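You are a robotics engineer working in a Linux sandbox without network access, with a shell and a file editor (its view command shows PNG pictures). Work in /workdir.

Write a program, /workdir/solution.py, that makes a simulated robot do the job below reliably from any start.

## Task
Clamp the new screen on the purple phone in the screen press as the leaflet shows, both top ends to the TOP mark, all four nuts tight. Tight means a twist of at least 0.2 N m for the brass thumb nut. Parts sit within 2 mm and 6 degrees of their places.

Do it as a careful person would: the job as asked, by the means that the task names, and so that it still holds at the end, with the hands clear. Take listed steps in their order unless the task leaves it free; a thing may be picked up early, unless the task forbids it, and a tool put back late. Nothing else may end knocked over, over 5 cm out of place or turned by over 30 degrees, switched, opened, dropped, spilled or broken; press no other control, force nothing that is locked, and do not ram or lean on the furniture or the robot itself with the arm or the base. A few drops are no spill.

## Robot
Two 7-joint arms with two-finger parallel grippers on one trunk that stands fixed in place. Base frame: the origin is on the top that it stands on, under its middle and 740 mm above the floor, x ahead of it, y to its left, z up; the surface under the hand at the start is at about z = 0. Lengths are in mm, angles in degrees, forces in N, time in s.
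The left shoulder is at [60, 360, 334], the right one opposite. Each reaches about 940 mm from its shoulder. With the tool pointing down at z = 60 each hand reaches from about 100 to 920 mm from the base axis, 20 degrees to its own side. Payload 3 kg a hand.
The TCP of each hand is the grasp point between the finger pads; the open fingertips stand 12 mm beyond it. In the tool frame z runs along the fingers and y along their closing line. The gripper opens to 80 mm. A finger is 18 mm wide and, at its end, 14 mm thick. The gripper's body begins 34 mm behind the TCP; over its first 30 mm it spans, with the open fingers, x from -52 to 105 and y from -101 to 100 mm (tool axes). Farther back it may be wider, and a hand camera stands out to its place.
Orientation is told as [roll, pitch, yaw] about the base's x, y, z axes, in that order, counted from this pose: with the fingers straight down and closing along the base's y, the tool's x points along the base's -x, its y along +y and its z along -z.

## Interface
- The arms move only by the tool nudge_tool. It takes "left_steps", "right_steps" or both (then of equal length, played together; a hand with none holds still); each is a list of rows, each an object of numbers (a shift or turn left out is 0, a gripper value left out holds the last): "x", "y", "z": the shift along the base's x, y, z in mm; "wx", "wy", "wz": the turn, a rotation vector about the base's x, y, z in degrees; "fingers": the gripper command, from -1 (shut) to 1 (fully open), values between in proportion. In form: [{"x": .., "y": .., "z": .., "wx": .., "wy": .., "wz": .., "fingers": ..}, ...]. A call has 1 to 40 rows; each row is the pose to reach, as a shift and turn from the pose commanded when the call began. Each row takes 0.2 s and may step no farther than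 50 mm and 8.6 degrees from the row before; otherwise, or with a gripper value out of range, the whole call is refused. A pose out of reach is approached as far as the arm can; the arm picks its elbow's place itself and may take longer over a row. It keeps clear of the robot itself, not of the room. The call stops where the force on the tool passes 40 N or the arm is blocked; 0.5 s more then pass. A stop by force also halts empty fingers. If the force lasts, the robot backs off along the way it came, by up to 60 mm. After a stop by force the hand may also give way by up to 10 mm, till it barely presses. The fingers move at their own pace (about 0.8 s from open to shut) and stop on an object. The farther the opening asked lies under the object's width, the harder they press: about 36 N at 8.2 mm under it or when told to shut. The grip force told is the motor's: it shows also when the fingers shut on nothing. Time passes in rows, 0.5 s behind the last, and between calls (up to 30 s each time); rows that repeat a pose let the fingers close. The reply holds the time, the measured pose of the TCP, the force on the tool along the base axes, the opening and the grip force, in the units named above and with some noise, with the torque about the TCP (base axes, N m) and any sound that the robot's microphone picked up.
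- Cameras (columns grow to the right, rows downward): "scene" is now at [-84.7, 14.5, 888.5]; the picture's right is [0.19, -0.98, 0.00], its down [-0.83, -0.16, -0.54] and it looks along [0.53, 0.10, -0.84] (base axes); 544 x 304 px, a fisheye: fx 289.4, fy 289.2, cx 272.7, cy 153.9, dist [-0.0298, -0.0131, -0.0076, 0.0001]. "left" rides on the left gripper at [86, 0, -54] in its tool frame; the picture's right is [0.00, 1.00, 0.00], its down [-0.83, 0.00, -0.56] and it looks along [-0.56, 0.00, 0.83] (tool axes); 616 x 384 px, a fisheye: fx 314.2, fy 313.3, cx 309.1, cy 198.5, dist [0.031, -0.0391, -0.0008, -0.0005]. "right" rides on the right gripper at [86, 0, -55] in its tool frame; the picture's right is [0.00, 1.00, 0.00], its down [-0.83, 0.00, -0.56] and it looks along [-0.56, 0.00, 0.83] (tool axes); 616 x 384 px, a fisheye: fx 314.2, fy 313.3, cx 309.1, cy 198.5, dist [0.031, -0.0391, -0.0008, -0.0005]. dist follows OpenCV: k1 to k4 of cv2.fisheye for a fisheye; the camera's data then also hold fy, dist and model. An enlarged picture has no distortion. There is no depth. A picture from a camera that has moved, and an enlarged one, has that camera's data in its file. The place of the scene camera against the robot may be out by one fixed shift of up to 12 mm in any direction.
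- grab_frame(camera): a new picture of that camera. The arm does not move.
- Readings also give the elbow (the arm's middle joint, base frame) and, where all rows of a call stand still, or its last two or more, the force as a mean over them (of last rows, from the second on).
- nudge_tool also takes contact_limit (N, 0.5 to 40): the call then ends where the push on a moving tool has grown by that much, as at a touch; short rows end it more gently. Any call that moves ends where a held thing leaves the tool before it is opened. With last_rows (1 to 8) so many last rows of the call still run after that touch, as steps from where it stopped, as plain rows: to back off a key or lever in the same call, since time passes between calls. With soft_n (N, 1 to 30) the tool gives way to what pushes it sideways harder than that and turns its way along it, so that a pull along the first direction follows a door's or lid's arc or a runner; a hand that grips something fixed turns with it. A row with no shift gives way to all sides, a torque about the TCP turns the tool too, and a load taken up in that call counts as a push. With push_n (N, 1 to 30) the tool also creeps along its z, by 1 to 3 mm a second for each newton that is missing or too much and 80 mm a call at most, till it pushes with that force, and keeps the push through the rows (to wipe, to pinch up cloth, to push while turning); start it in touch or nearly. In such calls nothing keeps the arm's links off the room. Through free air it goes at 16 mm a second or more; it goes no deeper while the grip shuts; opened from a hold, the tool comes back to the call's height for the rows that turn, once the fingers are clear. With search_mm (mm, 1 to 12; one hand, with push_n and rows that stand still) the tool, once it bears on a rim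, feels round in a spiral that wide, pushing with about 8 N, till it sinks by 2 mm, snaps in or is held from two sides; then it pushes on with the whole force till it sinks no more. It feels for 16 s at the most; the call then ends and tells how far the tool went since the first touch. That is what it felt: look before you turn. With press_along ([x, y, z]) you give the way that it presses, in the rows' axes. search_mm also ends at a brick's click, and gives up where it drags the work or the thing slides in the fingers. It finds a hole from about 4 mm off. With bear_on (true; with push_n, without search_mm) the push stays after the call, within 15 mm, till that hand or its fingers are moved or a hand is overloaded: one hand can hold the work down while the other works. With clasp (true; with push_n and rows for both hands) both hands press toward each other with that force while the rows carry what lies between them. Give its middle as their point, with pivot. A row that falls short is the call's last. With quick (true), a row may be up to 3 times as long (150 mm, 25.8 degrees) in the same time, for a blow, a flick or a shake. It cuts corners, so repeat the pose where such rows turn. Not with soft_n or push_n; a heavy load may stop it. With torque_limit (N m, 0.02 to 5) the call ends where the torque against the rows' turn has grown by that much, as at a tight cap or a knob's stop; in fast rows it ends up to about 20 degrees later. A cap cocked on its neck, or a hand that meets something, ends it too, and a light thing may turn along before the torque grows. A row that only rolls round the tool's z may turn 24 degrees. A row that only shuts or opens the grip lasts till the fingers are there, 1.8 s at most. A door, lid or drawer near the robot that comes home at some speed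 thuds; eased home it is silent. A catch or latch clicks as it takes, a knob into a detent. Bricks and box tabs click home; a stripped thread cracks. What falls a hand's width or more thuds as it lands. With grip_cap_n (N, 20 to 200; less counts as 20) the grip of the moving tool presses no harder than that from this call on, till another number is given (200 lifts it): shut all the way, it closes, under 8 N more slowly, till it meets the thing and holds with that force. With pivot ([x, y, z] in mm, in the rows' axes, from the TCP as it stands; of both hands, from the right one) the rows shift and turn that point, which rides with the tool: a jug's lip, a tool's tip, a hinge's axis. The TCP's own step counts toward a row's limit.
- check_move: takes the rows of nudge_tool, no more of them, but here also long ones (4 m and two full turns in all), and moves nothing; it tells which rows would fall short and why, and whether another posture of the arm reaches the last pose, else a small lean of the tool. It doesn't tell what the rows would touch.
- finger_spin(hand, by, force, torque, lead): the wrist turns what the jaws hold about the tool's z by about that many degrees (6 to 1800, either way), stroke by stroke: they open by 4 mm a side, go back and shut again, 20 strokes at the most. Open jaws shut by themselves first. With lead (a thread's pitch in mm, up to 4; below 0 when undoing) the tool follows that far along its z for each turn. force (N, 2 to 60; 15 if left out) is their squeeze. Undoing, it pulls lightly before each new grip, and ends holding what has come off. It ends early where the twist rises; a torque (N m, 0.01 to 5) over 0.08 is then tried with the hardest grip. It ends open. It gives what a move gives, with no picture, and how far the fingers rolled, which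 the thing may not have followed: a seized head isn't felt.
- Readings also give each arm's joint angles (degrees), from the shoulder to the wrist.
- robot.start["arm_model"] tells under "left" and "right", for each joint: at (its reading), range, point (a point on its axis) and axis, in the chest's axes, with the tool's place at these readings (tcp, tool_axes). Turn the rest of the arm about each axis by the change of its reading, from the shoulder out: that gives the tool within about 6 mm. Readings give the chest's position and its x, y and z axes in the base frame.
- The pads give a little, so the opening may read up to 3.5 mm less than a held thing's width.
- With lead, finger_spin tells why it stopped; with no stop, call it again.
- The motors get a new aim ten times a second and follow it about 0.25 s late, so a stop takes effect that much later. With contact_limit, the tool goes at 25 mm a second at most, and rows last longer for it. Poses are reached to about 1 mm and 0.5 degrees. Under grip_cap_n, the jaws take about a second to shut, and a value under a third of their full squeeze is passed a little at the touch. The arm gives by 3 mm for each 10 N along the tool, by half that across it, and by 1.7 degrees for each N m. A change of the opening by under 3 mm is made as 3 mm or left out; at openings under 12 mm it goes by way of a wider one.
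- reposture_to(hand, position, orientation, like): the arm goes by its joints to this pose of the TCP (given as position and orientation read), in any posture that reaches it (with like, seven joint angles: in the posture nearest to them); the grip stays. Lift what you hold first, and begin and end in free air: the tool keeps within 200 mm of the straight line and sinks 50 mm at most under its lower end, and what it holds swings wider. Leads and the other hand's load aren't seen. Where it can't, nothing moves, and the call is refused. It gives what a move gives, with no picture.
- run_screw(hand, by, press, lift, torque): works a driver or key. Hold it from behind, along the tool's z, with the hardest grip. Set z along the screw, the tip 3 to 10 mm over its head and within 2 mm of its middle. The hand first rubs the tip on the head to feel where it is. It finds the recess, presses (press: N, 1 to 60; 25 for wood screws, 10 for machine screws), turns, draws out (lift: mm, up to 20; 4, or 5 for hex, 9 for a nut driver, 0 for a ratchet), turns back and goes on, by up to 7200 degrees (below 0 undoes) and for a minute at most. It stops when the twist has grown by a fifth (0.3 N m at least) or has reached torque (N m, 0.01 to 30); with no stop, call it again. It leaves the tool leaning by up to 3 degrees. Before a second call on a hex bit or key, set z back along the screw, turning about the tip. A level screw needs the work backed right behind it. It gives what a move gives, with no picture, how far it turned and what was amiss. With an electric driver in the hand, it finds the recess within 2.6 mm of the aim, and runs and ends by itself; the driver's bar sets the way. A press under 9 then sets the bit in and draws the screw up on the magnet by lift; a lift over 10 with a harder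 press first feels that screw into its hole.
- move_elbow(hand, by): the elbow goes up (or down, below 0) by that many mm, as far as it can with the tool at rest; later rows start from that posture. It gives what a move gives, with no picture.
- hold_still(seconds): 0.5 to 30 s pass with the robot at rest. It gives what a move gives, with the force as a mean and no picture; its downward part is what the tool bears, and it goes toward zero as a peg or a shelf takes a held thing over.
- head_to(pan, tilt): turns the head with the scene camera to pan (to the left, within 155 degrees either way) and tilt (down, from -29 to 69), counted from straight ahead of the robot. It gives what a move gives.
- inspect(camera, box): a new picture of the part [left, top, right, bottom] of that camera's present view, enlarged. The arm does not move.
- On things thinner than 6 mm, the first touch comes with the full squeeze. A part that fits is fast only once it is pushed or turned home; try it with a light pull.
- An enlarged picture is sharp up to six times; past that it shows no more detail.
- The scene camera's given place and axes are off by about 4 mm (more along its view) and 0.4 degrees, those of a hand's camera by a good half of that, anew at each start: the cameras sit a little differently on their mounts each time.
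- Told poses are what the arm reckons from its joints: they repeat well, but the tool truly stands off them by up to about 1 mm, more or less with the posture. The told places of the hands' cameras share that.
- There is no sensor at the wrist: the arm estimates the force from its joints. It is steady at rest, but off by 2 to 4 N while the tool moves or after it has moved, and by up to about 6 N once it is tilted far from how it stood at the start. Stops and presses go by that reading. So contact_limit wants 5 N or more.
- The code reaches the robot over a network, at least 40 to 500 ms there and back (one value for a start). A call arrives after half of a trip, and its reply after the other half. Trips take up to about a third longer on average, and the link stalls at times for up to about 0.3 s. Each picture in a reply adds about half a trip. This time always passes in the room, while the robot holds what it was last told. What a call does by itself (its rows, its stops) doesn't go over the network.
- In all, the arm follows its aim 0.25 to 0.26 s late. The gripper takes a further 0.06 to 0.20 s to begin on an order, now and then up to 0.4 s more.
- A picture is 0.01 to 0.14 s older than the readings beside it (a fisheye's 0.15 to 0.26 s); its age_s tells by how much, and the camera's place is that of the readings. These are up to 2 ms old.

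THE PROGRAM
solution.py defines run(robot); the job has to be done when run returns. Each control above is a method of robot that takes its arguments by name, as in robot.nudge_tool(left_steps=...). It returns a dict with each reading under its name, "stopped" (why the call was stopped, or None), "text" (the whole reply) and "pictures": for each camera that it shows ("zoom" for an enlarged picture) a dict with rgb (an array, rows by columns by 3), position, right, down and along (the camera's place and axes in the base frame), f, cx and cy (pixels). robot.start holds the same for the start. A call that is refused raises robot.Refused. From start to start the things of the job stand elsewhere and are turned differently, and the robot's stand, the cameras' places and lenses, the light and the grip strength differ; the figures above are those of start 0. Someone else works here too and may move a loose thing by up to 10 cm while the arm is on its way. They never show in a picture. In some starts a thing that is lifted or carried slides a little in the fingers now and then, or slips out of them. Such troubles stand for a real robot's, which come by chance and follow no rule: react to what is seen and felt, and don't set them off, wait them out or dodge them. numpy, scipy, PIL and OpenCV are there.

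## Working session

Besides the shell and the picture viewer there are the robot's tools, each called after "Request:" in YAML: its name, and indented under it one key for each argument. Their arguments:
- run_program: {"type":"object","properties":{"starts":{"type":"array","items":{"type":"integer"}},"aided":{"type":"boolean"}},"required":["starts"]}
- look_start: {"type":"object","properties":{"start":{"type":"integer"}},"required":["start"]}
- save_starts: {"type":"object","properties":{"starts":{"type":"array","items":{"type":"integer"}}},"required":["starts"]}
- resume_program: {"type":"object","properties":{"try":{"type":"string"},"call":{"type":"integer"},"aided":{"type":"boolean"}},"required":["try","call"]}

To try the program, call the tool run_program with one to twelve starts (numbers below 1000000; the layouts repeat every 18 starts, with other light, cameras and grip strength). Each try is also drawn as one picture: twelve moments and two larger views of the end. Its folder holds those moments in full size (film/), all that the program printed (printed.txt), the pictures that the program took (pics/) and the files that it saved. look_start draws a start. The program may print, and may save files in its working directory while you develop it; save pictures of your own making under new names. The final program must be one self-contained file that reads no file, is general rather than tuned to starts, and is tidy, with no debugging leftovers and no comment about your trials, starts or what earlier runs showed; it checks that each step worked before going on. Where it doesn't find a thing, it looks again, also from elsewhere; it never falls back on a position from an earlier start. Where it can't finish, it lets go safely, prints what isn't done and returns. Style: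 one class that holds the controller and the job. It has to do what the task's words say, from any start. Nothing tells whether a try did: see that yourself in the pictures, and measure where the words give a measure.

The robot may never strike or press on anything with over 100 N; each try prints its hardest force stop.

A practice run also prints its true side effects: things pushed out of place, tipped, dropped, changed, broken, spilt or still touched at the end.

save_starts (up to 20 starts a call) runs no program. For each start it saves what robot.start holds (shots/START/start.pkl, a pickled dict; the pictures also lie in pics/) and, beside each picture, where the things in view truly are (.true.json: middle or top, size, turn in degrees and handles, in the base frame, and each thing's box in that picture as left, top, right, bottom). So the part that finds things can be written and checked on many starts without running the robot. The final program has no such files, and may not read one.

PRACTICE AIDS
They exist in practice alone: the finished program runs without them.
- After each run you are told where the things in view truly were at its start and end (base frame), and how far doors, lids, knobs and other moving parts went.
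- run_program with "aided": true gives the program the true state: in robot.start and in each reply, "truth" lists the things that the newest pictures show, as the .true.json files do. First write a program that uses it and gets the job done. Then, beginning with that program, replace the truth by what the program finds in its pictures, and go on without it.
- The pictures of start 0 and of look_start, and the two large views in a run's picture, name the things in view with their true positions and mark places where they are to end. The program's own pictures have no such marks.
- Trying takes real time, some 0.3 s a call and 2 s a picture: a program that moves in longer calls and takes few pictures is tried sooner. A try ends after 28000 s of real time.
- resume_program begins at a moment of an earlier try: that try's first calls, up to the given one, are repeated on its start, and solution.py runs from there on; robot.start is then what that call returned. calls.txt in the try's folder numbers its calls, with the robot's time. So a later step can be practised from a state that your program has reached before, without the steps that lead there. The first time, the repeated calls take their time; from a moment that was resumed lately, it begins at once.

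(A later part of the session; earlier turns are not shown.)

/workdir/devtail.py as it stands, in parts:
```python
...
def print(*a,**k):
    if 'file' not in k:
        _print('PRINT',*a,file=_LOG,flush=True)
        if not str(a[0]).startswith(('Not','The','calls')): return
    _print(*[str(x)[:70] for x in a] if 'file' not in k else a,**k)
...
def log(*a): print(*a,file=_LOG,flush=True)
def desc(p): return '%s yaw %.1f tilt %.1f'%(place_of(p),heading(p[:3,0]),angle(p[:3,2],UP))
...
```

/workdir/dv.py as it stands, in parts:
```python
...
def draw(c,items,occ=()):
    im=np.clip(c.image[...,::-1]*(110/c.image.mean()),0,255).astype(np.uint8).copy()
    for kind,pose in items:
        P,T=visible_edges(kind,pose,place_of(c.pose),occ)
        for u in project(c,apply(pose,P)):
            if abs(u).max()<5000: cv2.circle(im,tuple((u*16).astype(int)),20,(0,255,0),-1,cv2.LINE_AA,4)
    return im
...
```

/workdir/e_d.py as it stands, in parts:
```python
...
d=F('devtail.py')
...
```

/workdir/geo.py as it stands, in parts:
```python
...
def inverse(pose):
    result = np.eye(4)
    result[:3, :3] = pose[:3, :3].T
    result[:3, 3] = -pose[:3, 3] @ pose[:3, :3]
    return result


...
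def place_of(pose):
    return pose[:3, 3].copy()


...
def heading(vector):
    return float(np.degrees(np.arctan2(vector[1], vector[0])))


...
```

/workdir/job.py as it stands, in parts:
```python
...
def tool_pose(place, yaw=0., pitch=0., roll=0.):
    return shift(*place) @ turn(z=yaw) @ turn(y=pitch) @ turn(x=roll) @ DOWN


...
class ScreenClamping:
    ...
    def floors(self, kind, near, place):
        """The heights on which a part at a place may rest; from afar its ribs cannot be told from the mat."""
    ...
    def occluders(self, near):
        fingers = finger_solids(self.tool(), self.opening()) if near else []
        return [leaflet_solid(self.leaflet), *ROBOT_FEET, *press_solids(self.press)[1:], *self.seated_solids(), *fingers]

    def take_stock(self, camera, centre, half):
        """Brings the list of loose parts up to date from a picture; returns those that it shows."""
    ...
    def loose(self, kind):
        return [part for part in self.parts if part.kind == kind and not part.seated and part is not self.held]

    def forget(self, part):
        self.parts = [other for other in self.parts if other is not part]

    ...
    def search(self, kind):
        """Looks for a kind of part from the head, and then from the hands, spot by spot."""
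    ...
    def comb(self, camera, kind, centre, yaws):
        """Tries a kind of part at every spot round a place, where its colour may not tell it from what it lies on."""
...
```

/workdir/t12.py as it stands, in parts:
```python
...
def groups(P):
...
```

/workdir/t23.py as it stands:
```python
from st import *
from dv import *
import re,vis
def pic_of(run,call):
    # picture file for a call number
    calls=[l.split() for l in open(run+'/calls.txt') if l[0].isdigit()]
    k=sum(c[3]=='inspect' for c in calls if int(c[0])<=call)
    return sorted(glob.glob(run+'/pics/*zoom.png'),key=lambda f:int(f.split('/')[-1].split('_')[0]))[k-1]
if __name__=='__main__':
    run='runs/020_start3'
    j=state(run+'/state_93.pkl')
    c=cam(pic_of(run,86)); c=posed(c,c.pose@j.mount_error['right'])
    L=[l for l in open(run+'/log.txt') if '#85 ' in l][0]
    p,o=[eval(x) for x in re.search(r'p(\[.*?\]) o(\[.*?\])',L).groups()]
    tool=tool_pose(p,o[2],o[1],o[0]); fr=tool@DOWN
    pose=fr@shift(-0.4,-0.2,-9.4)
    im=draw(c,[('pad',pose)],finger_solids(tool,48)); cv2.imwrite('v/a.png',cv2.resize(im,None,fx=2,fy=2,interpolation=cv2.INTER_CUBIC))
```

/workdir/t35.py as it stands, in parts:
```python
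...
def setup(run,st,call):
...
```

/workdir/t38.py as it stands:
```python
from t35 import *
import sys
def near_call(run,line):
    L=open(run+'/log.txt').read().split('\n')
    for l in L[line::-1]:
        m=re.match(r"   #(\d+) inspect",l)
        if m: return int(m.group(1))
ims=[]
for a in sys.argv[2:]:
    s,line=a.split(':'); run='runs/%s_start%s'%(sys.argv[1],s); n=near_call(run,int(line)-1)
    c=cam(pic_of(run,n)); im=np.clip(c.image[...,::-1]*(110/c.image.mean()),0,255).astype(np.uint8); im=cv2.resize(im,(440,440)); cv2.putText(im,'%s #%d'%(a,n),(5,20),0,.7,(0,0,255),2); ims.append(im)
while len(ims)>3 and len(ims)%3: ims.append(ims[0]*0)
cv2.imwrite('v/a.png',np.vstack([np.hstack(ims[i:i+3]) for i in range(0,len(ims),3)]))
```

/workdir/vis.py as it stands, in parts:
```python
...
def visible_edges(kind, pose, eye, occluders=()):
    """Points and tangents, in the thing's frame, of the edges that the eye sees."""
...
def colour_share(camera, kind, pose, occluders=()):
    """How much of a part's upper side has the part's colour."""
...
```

View /workdir/v/a.png

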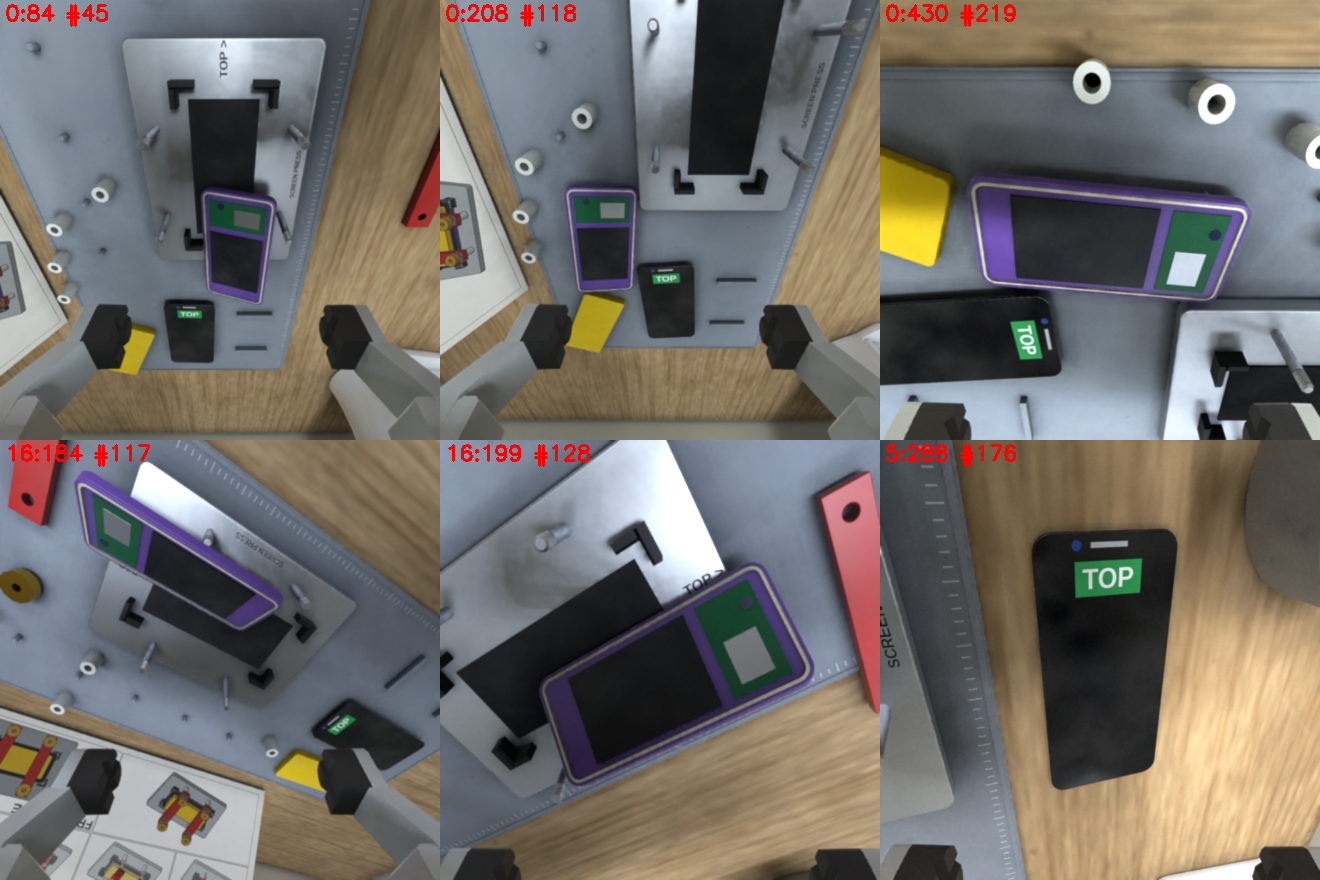

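```bash
cd /workdir && for r in 018 020 022; do for d in runs/${r}_start*; do awk -v d=${d#runs/} '/^=====.*install/{k=$3} /^PRINT.*held thing left/{printf "%s%s ", d,k}' $d/log.txt; done; echo; done | tr -d "[',"; sed -n 205,232p runs/023_start2/log.txt | cut -c1-210; sed -n 236,256p runs/023_start5/log.txt | cut -c1-210
```

```text
018_start13screen 018_start16bar 018_start16nut 018_start16nut 
020_start1pad 020_start1washer 020_start11phone 020_start16pad 020_start9nut 020_start9nut 020_start9nut 
022_start11nut 022_start14screen 022_start16nut 022_start4nut 022_start4nut 022_start5washer 022_start6nut 022_start7screen 
LANDED screen 1 1 [([-41.0, 8.0, 12.0], 3)] | [([-43.0, 7.0, 9.0], 0, np.float64(1.0))]
   #115 t168 nudge_tool r  p[262.2, 34.9, 140.6] o[0.0, 0.0, -179.8] F[0.0, -0.9, 2.9] w80.0 g0 el[110, -274, 645] q7=-116 q4=148 q3=16
   #116 inspect {'camera': 'right', 'box': [125, 0, 490, 364]}
  fit sight_press press 0.84 d[0.21 0.16 0.05] r[-0.01 -0.02  0.02]
PRESS d[0.21 0.16 0.05] r[-0.01 -0.02  0.02]
SEAT screen None
   #118 t172 nudge_tool r  p[269.4, 78.1, 145.1] o[0.3, 0.0, 90.1] F[0.5, -1.5, 0.7] w80.0 g0 el[118, -249, 635] q7=-25 q4=140 q3=6
   #119 inspect {'camera': 'right', 'box': [161, 9, 454, 301]}
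STOCK 2.7s 
     screen [269.18  77.38  25.5 ] yaw -90.6 tilt 0.0 0.99 TRUE [270.0, 76.0, 29.0] yaw -91.0 tilt 3 
     washer [235.12 226.59   6.33] yaw 90.1 tilt 39.8 0.81 TRUE [218.0, -230.0, 12.0] yaw -90.0 tilt 0 
     washer [238.46 186.34  40.03] yaw 90.2 tilt 40.4 0.81 TRUE [218.0, -230.0, 12.0] yaw -90.0 tilt 0 
     washer [303.87 170.58  53.77] yaw 90.0 tilt 38.1 0.96 TRUE [278.0, -230.0, 12.0] yaw -90.0 tilt 0 
     washer [240.76 164.32  58.42] yaw 90.3 tilt 40.7 0.98 TRUE [218.0, -230.0, 12.0] yaw -90.0 tilt 0
PLAN True screen direct right cost 4.73 pick [268.97  56.38  37.3 ] yaw 89.4 lean [ 0. -0.] put [262.25  14.31  37.3 ] yaw 89.9 lean [ 0. -0.]
   #123 t179 nudge_tool r  p[269.0, 56.4, 49.5] o[-0.1, 0.1, 89.1] F[-0.7, -1.0, 1.2] w71.2 g0 el[153, -196, 601] q7=-22 q4=143 q3=4
   #124 inspect {'camera': 'right', 'box': [117, 0, 501, 384]}
  fit sight_again screen 0.77 d[ 0.16 -1.24  3.35] r[ 2.14 -0.6  -0.1 ]
  fit sight_again screen 0.81 d[ 0.16  0.23 -0.14] r[ 0.05  0.   -0.02]
   #125 t181 nudge_tool r {'contact_limit': 8} p[268.8, 54.5, 40.1] o[-0.6, -2.1, 89.2] F[0.1, -0.2, 2.1] w71.2 g0 el[157, -191, 596] q7=-23 q4=144 q3=4
FELT d[-0.17 -0.22  0.24] r[-0.05 -0.02 -0.12]
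   #126 t182 nudge_tool r {'grip_cap_n': 22} p[268.9, 54.6, 40.2] o[-0.6, -2.1, 89.2] F[0.1, -0.3, 2.2] w63.0 g20 el[157, -191, 596] q7=-23 q4=144 q3=4
   #127 t183 nudge_tool r  p[268.7, 54.5, 54.8] o[-0.6, -2.1, 89.2] F[1.2, -1.5, -0.9] w51.3 g0 el[152, -201, 604] q7=-23 q4=144 q3=4 STOP stopped in row 2 (right hand): the held thing left the tool; the comman
PRINT a move was stopped in row 2 (right hand): the held thing left the tool; the commanded pose is now the measured one
===== recover call 127
   #128 t184 nudge_tool r  p[268.8, 54.6, 54.7] o[-0.6, -2.2, 89.1] F[1.5, -1.4, -1.0] w58.5 g0 el[152, -201, 604] q7=-23 q4=144 q3=4
   #130 t187 nudge_tool r  p[268.7, 55.1, 125.2] o[-0.6, -2.2, 89.1] F[-0.4, -1.0, 0.8] w58.5 g0 el[121, -252, 636] q7=-25 q4=146 q3=7
   #132 t189 nudge_tool r  p[269.1, 76.4, 179.4] o[0.2, -0.1, 90.0] F[0.2, 0.0, 0.2] w79.5 g0 el[106, -271, 645] q7=-25 q4=140 q3=8
   #135 t221 nudge_tool r  p[113.3, 125.6, 26.3] o[0.2, -0.1, 90.3] F[0.0, -1.6, 0.8] w62.9 g20 el[117, -151, 578] q7=5 q4=137 q3=10
   #136 t224 nudge_tool r {'contact_limit': 6} p[112.8, 125.8, 12.2] o[0.1, -0.1, 90.2] F[-0.1, -0.8, 1.1] w62.9 g20 el[118, -141, 569] q7=6 q4=136 q3=9 STOP stopped in row 11 (right hand): F changed by as much
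FELT d[-0.44  0.14  1.09] r[ 0.28  0.03 -0.01]
   #137 t225 nudge_tool r  p[112.8, 125.7, 12.2] o[0.1, 0.0, 90.2] F[0.4, -0.6, 1.3] w71.0 g0 el[118, -141, 569] q7=6 q4=136 q3=9
   #138 t228 nudge_tool r  p[113.3, 125.5, 94.8] o[0.1, 0.0, 90.2] F[-0.1, 1.3, -0.3] w71.0 g0 el[106, -200, 615] q7=1 q4=139 q3=16
   #140 t231 nudge_tool r  p[153.9, 82.3, 114.1] o[19.9, 0.0, 89.7] F[-0.9, -0.7, -0.1] w79.9 g0 el[130, -236, 628] q7=-37 q4=142 q3=29
   #141 inspect {'camera': 'right', 'box': [162, 7, 454, 299]}
STOCK 1.1s 
     screen [113.02  81.7    1.  ] yaw -90.3 tilt 0.0 0.99 TRUE [113.0, 81.0, 1.0] yaw -90.0 tilt 0
PLAN True screen staging right cost 12.60 pick [113.29 125.7   12.8 ] yaw 89.7 lean [ 0. -0.] put [113.06 125.62  12.8 ] yaw 90.0 lean [ 0. -0.]
   #145 t236 nudge_tool r  p[113.2, 125.4, 49.5] o[-0.3, 0.0, 89.4] F[-1.5, -0.8, 2.3] w70.7 g0 el[109, -166, 592] q7=4 q4=138 q3=10
   #146 inspect {'camera': 'right', 'box': [115, 0, 499, 384]}
  fit sight_again screen 0.84 d[-0.31  0.09 -0.55] r[ 0.22  0.5  -0.02]
  fit sight_again screen 0.94 d[-0.12 -0.07  0.19] r[-0.01  0.   -0.05]
   #147 t241 nudge_tool r {'contact_limit': 8} p[113.6, 125.6, 12.9] o[-0.3, 0.0, 89.4] F[0.0, -1.2, 1.3] w70.7 g0 el[113, -141, 570] q7=6 q4=136 q3=8
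FELT d[0.4  0.09 0.1 ] r[-0.   -0.3  -0.23]
   #148 t243 nudge_tool r {'grip_cap_n': 22} p[113.5, 125.6, 13.0] o[0.1, 0.0, 89.4] F[-0.9, -0.7, 1.9] w62.9 g20 el[115, -141, 570] q7=5 q4=136 q3=8
   #149 t245 nudge_tool r  p[113.2, 125.5, 59.9] o[0.1, 0.0, 89.4] F[0.2, 0.0, -0.3] w62.9 g20 el[110, -174, 598] q7=3 q4=138 q3=12
   #151 t247 nudge_tool r  p[113.5, 125.8, 26.8] o[0.1, 0.1, 89.9] F[0.7, 0.7, 1.5] w53.5 g0 el[115, -150, 578] q7=5 q4=137 q3=10 STOP stopped in row 6 (right hand): the held thing left the tool; the commanded 
PRINT a move was stopped in row 6 (right hand): the held thing left the tool; the commanded pose is now the measured one
===== recover call 151
```

```bash
cd /workdir && sed -n 812,872p runs/023_start8/log.txt | grep -v "washer\|sleeve\|inspect" | sed 's/ el\[.*q3=[-0-9]*//' | cut -c1-190; echo; sed -n 903,915p runs/023_start14/log.txt | sed 's/ el\[.*q3=[-0-9]*//' | cut -c1-200
```

```text
STOCK 1.6s 
     screen [314.87  45.4   25.5 ] yaw -90.5 tilt 0.0 0.89 TRUE [315.0, 45.0, 28.0] yaw -90.0 tilt 2 
     nut [409.31 -90.87  10.5 ] yaw -90.3 tilt 0.0 0.82 TRUE [409.0, -92.0, 11.0] yaw -15.0 tilt 0 
PLAN True screen direct left cost 1.09 pick [314.87  45.4   36.  ] yaw -90.5 lean [-0.  0.] put [313.22  35.13  36.  ] yaw -90.1 lean [-0.  0.]
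   #412 t920 nudge_tool l  p[315.0, 45.0, 49.5] o[0.0, 0.0, -90.4] F[-1.0, 0.7, -0.3] w71.0 g0
  fit sight_again screen 0.75 d[-0.31  0.54  1.82] r[1.07 0.23 0.27]
  fit sight_again screen 0.79 d[-0.12  0.14  0.17] r[ 0.   -0.01 -0.08]
   #414 t923 nudge_tool l {'contact_limit': 8} p[314.7, 45.1, 35.5] o[-0.1, 0.1, -90.4] F[-0.3, 0.6, -0.1] w71.0 g0
FELT d[ 0.15  0.04 -0.5 ] r[ 0.1   0.1  -0.22]
   #415 t925 nudge_tool l {'grip_cap_n': 22} p[313.4, 45.2, 35.5] o[-0.3, 0.2, -90.5] F[-3.1, -0.3, 0.1] w63.5 g22
   #416 t927 nudge_tool l  p[314.0, 45.1, 78.9] o[-0.1, 0.2, -90.5] F[0.7, 0.3, -2.0] w63.5 g22
   #418 t930 nudge_tool l  p[311.2, 35.8, 51.1] o[-0.1, 0.2, -90.5] F[0.9, 0.9, -1.5] w63.5 g22
  fit sight_in_hand screen 0.61 d[ 0.18 -0.62  0.12] r[-0.03 -0.74 -0.36]
INHAND screen d[-0.62 -2.19  2.37] r[-0.    1.41 -0.22] now [-0.45 -0.99 -7.62] yaw 0.1 tilt 1.2
  fit sight_press press 0.77 d[-0.17  0.75  0.1 ] r[ 0.07  0.   -0.01]
PRESS d[-0.17  0.75  0.1 ] r[ 0.07  0.   -0.01]
   #420 t932 nudge_tool l  p[313.4, 35.7, 49.6] o[-0.4, -1.1, -89.6] F[-0.2, 0.8, -1.5] w63.5 g23
   #421 t935 nudge_tool l {'contact_limit': 8} p[313.8, 35.9, 40.0] o[-0.1, -1.6, -89.6] F[-0.2, 0.4, -0.2] w63.5 g22 STOP stopped in row 10 (left hand): F changed by as much as was asked; t
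FELT d[ 0.53 -0.27  4.51] r[-0.46 -0.21  0.34]
  fit sight_in_hand screen 0.53 d[ 0.17  0.34 -0.97] r[-0.   -1.97  0.43]
INHAND screen d[-0.12  0.1  -0.06] r[ 0.   -3.79  0.05] now [-0.58 -0.88 -7.68] yaw 0.1 tilt 2.6
   #423 t937 nudge_tool l  p[313.5, 36.8, 41.8] o[-0.3, -1.1, -89.6] F[-0.6, -0.4, -2.0] w63.5 g23
   #424 t939 nudge_tool l {'contact_limit': 12} p[313.5, 36.2, 40.3] o[-0.1, -1.4, -89.8] F[1.4, -1.2, -0.3] w63.5 g23 STOP stopped in row 5 (left hand): F changed by as much as was asked; t
FELT d[ 0.24 -1.07  4.81] r[-0.26 -0.21  0.14]
  fit sight_in_hand screen 0.80 d[ 0.21  0.23 -0.29] r[ 0.01 -0.18 -0.05]
INHAND screen d[ 0.21  0.23 -0.29] r[ 0.01 -0.18 -0.05] now [-0.36 -0.66 -7.97] yaw 0.1 tilt 2.8
   #426 t941 nudge_tool l  p[313.4, 37.0, 42.2] o[-0.5, -1.1, -89.8] F[-0.4, 0.3, -1.7] w63.5 g23
   #427 t943 nudge_tool l {'contact_limit': 12} p[313.6, 36.6, 40.3] o[-0.1, -1.3, -89.9] F[0.2, -0.6, 0.2] w63.5 g23 STOP stopped in row 5 (left hand): F changed by as much as was asked; th
FELT d[ 0.34 -0.67  4.81] r[-0.16 -0.21  0.04]
  fit sight_in_hand screen 0.82 d[-0.3  -0.03  0.18] r[ 0.   -0.17  0.05]
INHAND screen d[-0.3  -0.03  0.18] r[ 0.   -0.17  0.05] now [-0.66 -0.69 -7.79] yaw 0.2 tilt 2.9
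   #429 t945 nudge_tool l  p[313.3, 38.7, 41.4] o[-0.5, -1.2, -89.9] F[0.6, 0.2, -1.8] w63.5 g23
   #430 t947 nudge_tool l {'contact_limit': 12} p[314.1, 38.3, 40.3] o[-0.1, -1.2, -89.8] F[-0.1, 0.9, 0.2] w63.5 g23 STOP stopped in row 5 (left hand): F changed by as much as was asked; th
FELT d[ 0.84 -0.07  4.81] r[-0.06 -0.21  0.14]
  fit sight_in_hand screen 0.79 d[-0.03  0.11  0.52] r[0.01 0.27 0.03]
INHAND screen d[-0.03  0.11  0.52] r[0.01 0.27 0.03] now [-0.69 -0.58 -7.27] yaw 0.2 tilt 2.7
   #432 t949 nudge_tool l  p[313.6, 38.1, 42.6] o[-0.6, -1.4, -89.9] F[0.1, -0.2, -1.9] w63.5 g23
   #433 t950 nudge_tool l  p[313.8, 38.4, 49.2] o[-0.6, -1.4, -89.8] F[0.9, 0.7, -1.7] w63.5 g23
  fit sight_in_hand screen 0.80 d[-0.16 -0.32 -0.7 ] r[ 0.01  0.18 -0.24]
INHAND screen d[-0.16 -0.32 -0.7 ] r[ 0.01  0.18 -0.24] now [-0.85 -0.9  -7.96] yaw -0.1 tilt 2.5
  fit sight_press press 0.76 d[0.09 0.62 0.02] r[ 0.13 -0.04  0.06]
PRESS d[0.09 0.62 0.02] r[ 0.13 -0.04  0.06]
   #435 t952 nudge_tool l  p[313.6, 35.3, 49.7] o[-0.3, 2.4, -89.8] F[0.0, 0.0, -1.4] w63.5 g23
   #436 t955 nudge_tool l {'contact_limit': 8} p[313.8, 35.1, 40.2] o[-0.3, 2.2, -89.8] F[0.8, -1.0, 1.0] w63.5 g23 STOP stopped in row 10 (left hand): F changed by as much as was asked; the
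FELT d[ 0.36 -0.02  4.65] r[-0.41  0.01 -0.07]
  fit sight_in_hand screen 0.55 d[ 0.01  0.13 -0.96] r[-0.01 -2.52  0.38]
INHAND screen d[ 0.11  0.06 -0.13] r[-0.   -4.45  0.24] now [-0.74 -0.84 -8.09] yaw 0.2 tilt 6.9
   #438 t957 nudge_tool l  p[313.3, 36.0, 41.7] o[-0.4, 2.4, -89.7] F[-0.1, -0.1, -1.8] w63.5 g23
   #439 t959 nudge_tool l {'contact_limit': 12} p[313.4, 35.5, 40.3] o[-0.3, 2.4, -89.8] F[0.2, -2.2, 1.2] w63.5 g23 STOP stopped in row 5 (left hand): F changed by as much as was asked; the
FELT d[-0.04 -0.72  4.75] r[-0.21  0.01 -0.07]
  fit sight_in_hand screen 0.81 d[0.11 0.24 0.05] r[-0.01 -0.1  -0.05]

FELT d[ 0.55 -0.89  6.59] r[-0.17  0.3   0.23]
   #501 inspect {'camera': 'right', 'box': [117, 0, 501, 384]}
  fit sight_in_hand screen 0.84 d[-0.33  0.08  0.13] r[0.04 0.25 0.  ]
INHAND screen d[-0.33  0.08  0.13] r[0.04 0.25 0.  ] now [ -0.22   0.07 -10.5 ] yaw -179.7 tilt 5.3
   #502 t674 nudge_tool r  p[263.9, 36.7, 42.5] o[0.5, 0.5, 89.6] F[1.2, -3.9, -0.6] w63.0 g20
   #503 t675 nudge_tool r  p[263.7, 38.2, 53.0] o[0.6, 0.1, 89.6] F[0.5, -1.3, -0.8] w63.0 g19
   #504 inspect {'camera': 'right', 'box': [117, 0, 501, 384]}
  fit sight_in_hand screen 0.33 d[ 0.03 -0.28 -0.18] r[ 0.01 -0.35 -0.39]
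INHAND screen d[ 0.4  -0.24 -0.41] r[ 0.    8.66 -0.06] now [  0.19  -0.17 -10.91] yaw -179.8 tilt 14.0
  fit sight_press press 0.86 d[ 0.89  0.71 -0.02] r[-0.02  0.09 -0.02]
PRESS d[ 0.89  0.71 -0.02] r[-0.02  0.09 -0.02]
PRINT row 1 steps farther than a row can; nothing moved
===== recover call 504
```

```bash
cd /workdir && python t38.py 023 8:822 8:835 8:846 14:375 14:540 14:1928
```

```text
(no output)
```

View /workdir/v/a.png

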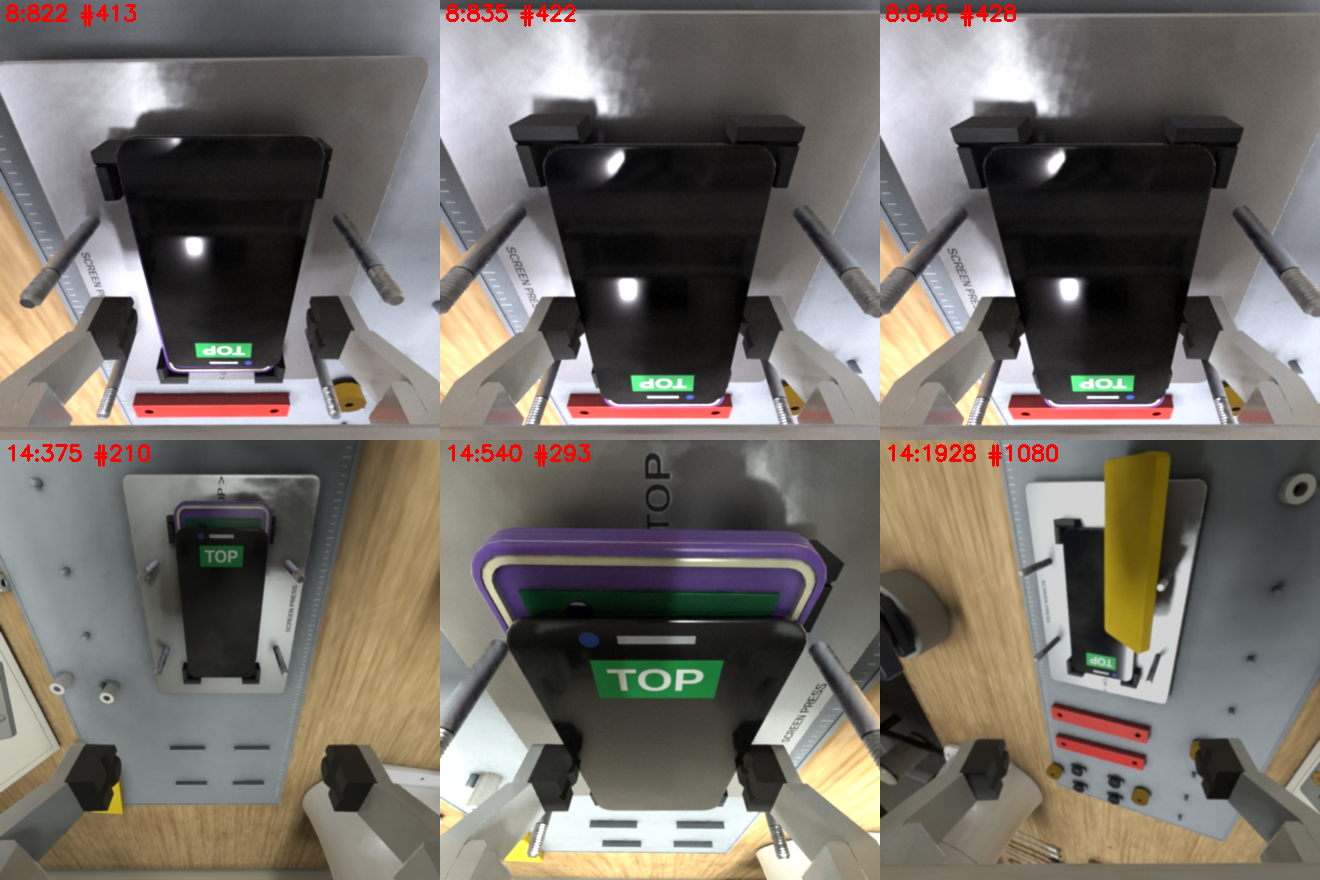

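```bash
cd /workdir && cat > cases.py <<'E'
from t35 import *
import os,pickle
def cases(runid,kinds=None):
    """(run, state call, picture call, kind, true centre, tilt, yaw) for each near picture taken while a dropped part lay somewhere"""
    out=[]
    for run in sorted(glob.glob('runs/%s_start*'%runid),key=lambda d:int(d.split('start')[1])):
        L=open(run+'/log.txt').read().split('\n'); st=None
        for i,l in enumerate(L):
            m=re.match(r'===== recover call (\d+)',l)
            if m: st=int(m.group(1)); pics=[]
            m=re.match(r"   #(\d+) inspect {'camera': '(left|right)",l)
            if m and st: pics.append(int(m.group(1)))
            if l.startswith('LANDED') and st:
                kind=l.split()[1]; T=eval(l.split(' ',4)[4].split(' | ')[0])
                if not kinds or kind in kinds: out.append((run,st,list(pics),kind,T,i+1))
                st=None
    return out
def prep(run,st,call,kind):
    j,c=setup(run,st,call); place=None
    if j.held:
        part=j.held; j.held=None; j.forget(part)
        L=open(run+'/log.txt').read().split('\n'); i=[k for k,l in enumerate(L) if l.startswith('===== recover call %d'%st)][0]
        l=[l for l in L[:i] if ' p[' in l][-1]; p,o=[eval(x) for x in re.search(r'p(\[.*?\]) o(\[.*?\])',l).groups()]
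        pose=tool_pose(p,o[2],o[1],o[0])@inverse(j.grasp); place=place_of(pose); yaws=heading(pose[:3,0])+np.arange(-30,31,5)
        place[2]=j.floors(kind,True,place)[-1]+5
        return j,c,place,yaws
if __name__=='__main__':
    ims=[]
    for run,st,pics,kind,T,line in cases('023'):
        if (run[-2:].strip('t'),line) in (('17',200),('11',294),('14',316)):
            j,c,place,yaws=prep(run,st,pics[0],kind)
            j.parts=[p for p in j.parts if p.seated or p.kind!='washer']
            j.take_stock(c,place,190); j.comb(c,kind,place,yaws)
            p=j.loose(kind)[0]; occ=j.occluders(True); e=place_of(c.pose)
            print(run,desc(inverse(j.press)@p.pose),p.score,len(visible_edges(kind,p.pose,e,occ)[0])/len(visible_edges(kind,p.pose,e)[0]),colour_share(c,kind,p.pose,occ))
            ims.append(cv2.resize(draw(c,[(kind,p.pose)],occ),(520,520)))
    cv2.imwrite('v/a.png',np.hstack(ims))
E
python cases.py
```

```text
runs/023_start11 [64.98  4.53 13.98] yaw -89.9 tilt 2.8 0.8606226243591109 0.9814814814814815 1.0
runs/023_start14 [ 62.9  -33.65  -3.97] yaw 90.5 tilt 9.4 0.8064318584554105 0.7 0.8125
runs/023_start17 [ 28.91 -35.28  -6.36] yaw 1.0 tilt 20.4 0.8968369197659074 0.7314814814814815 1.0
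```

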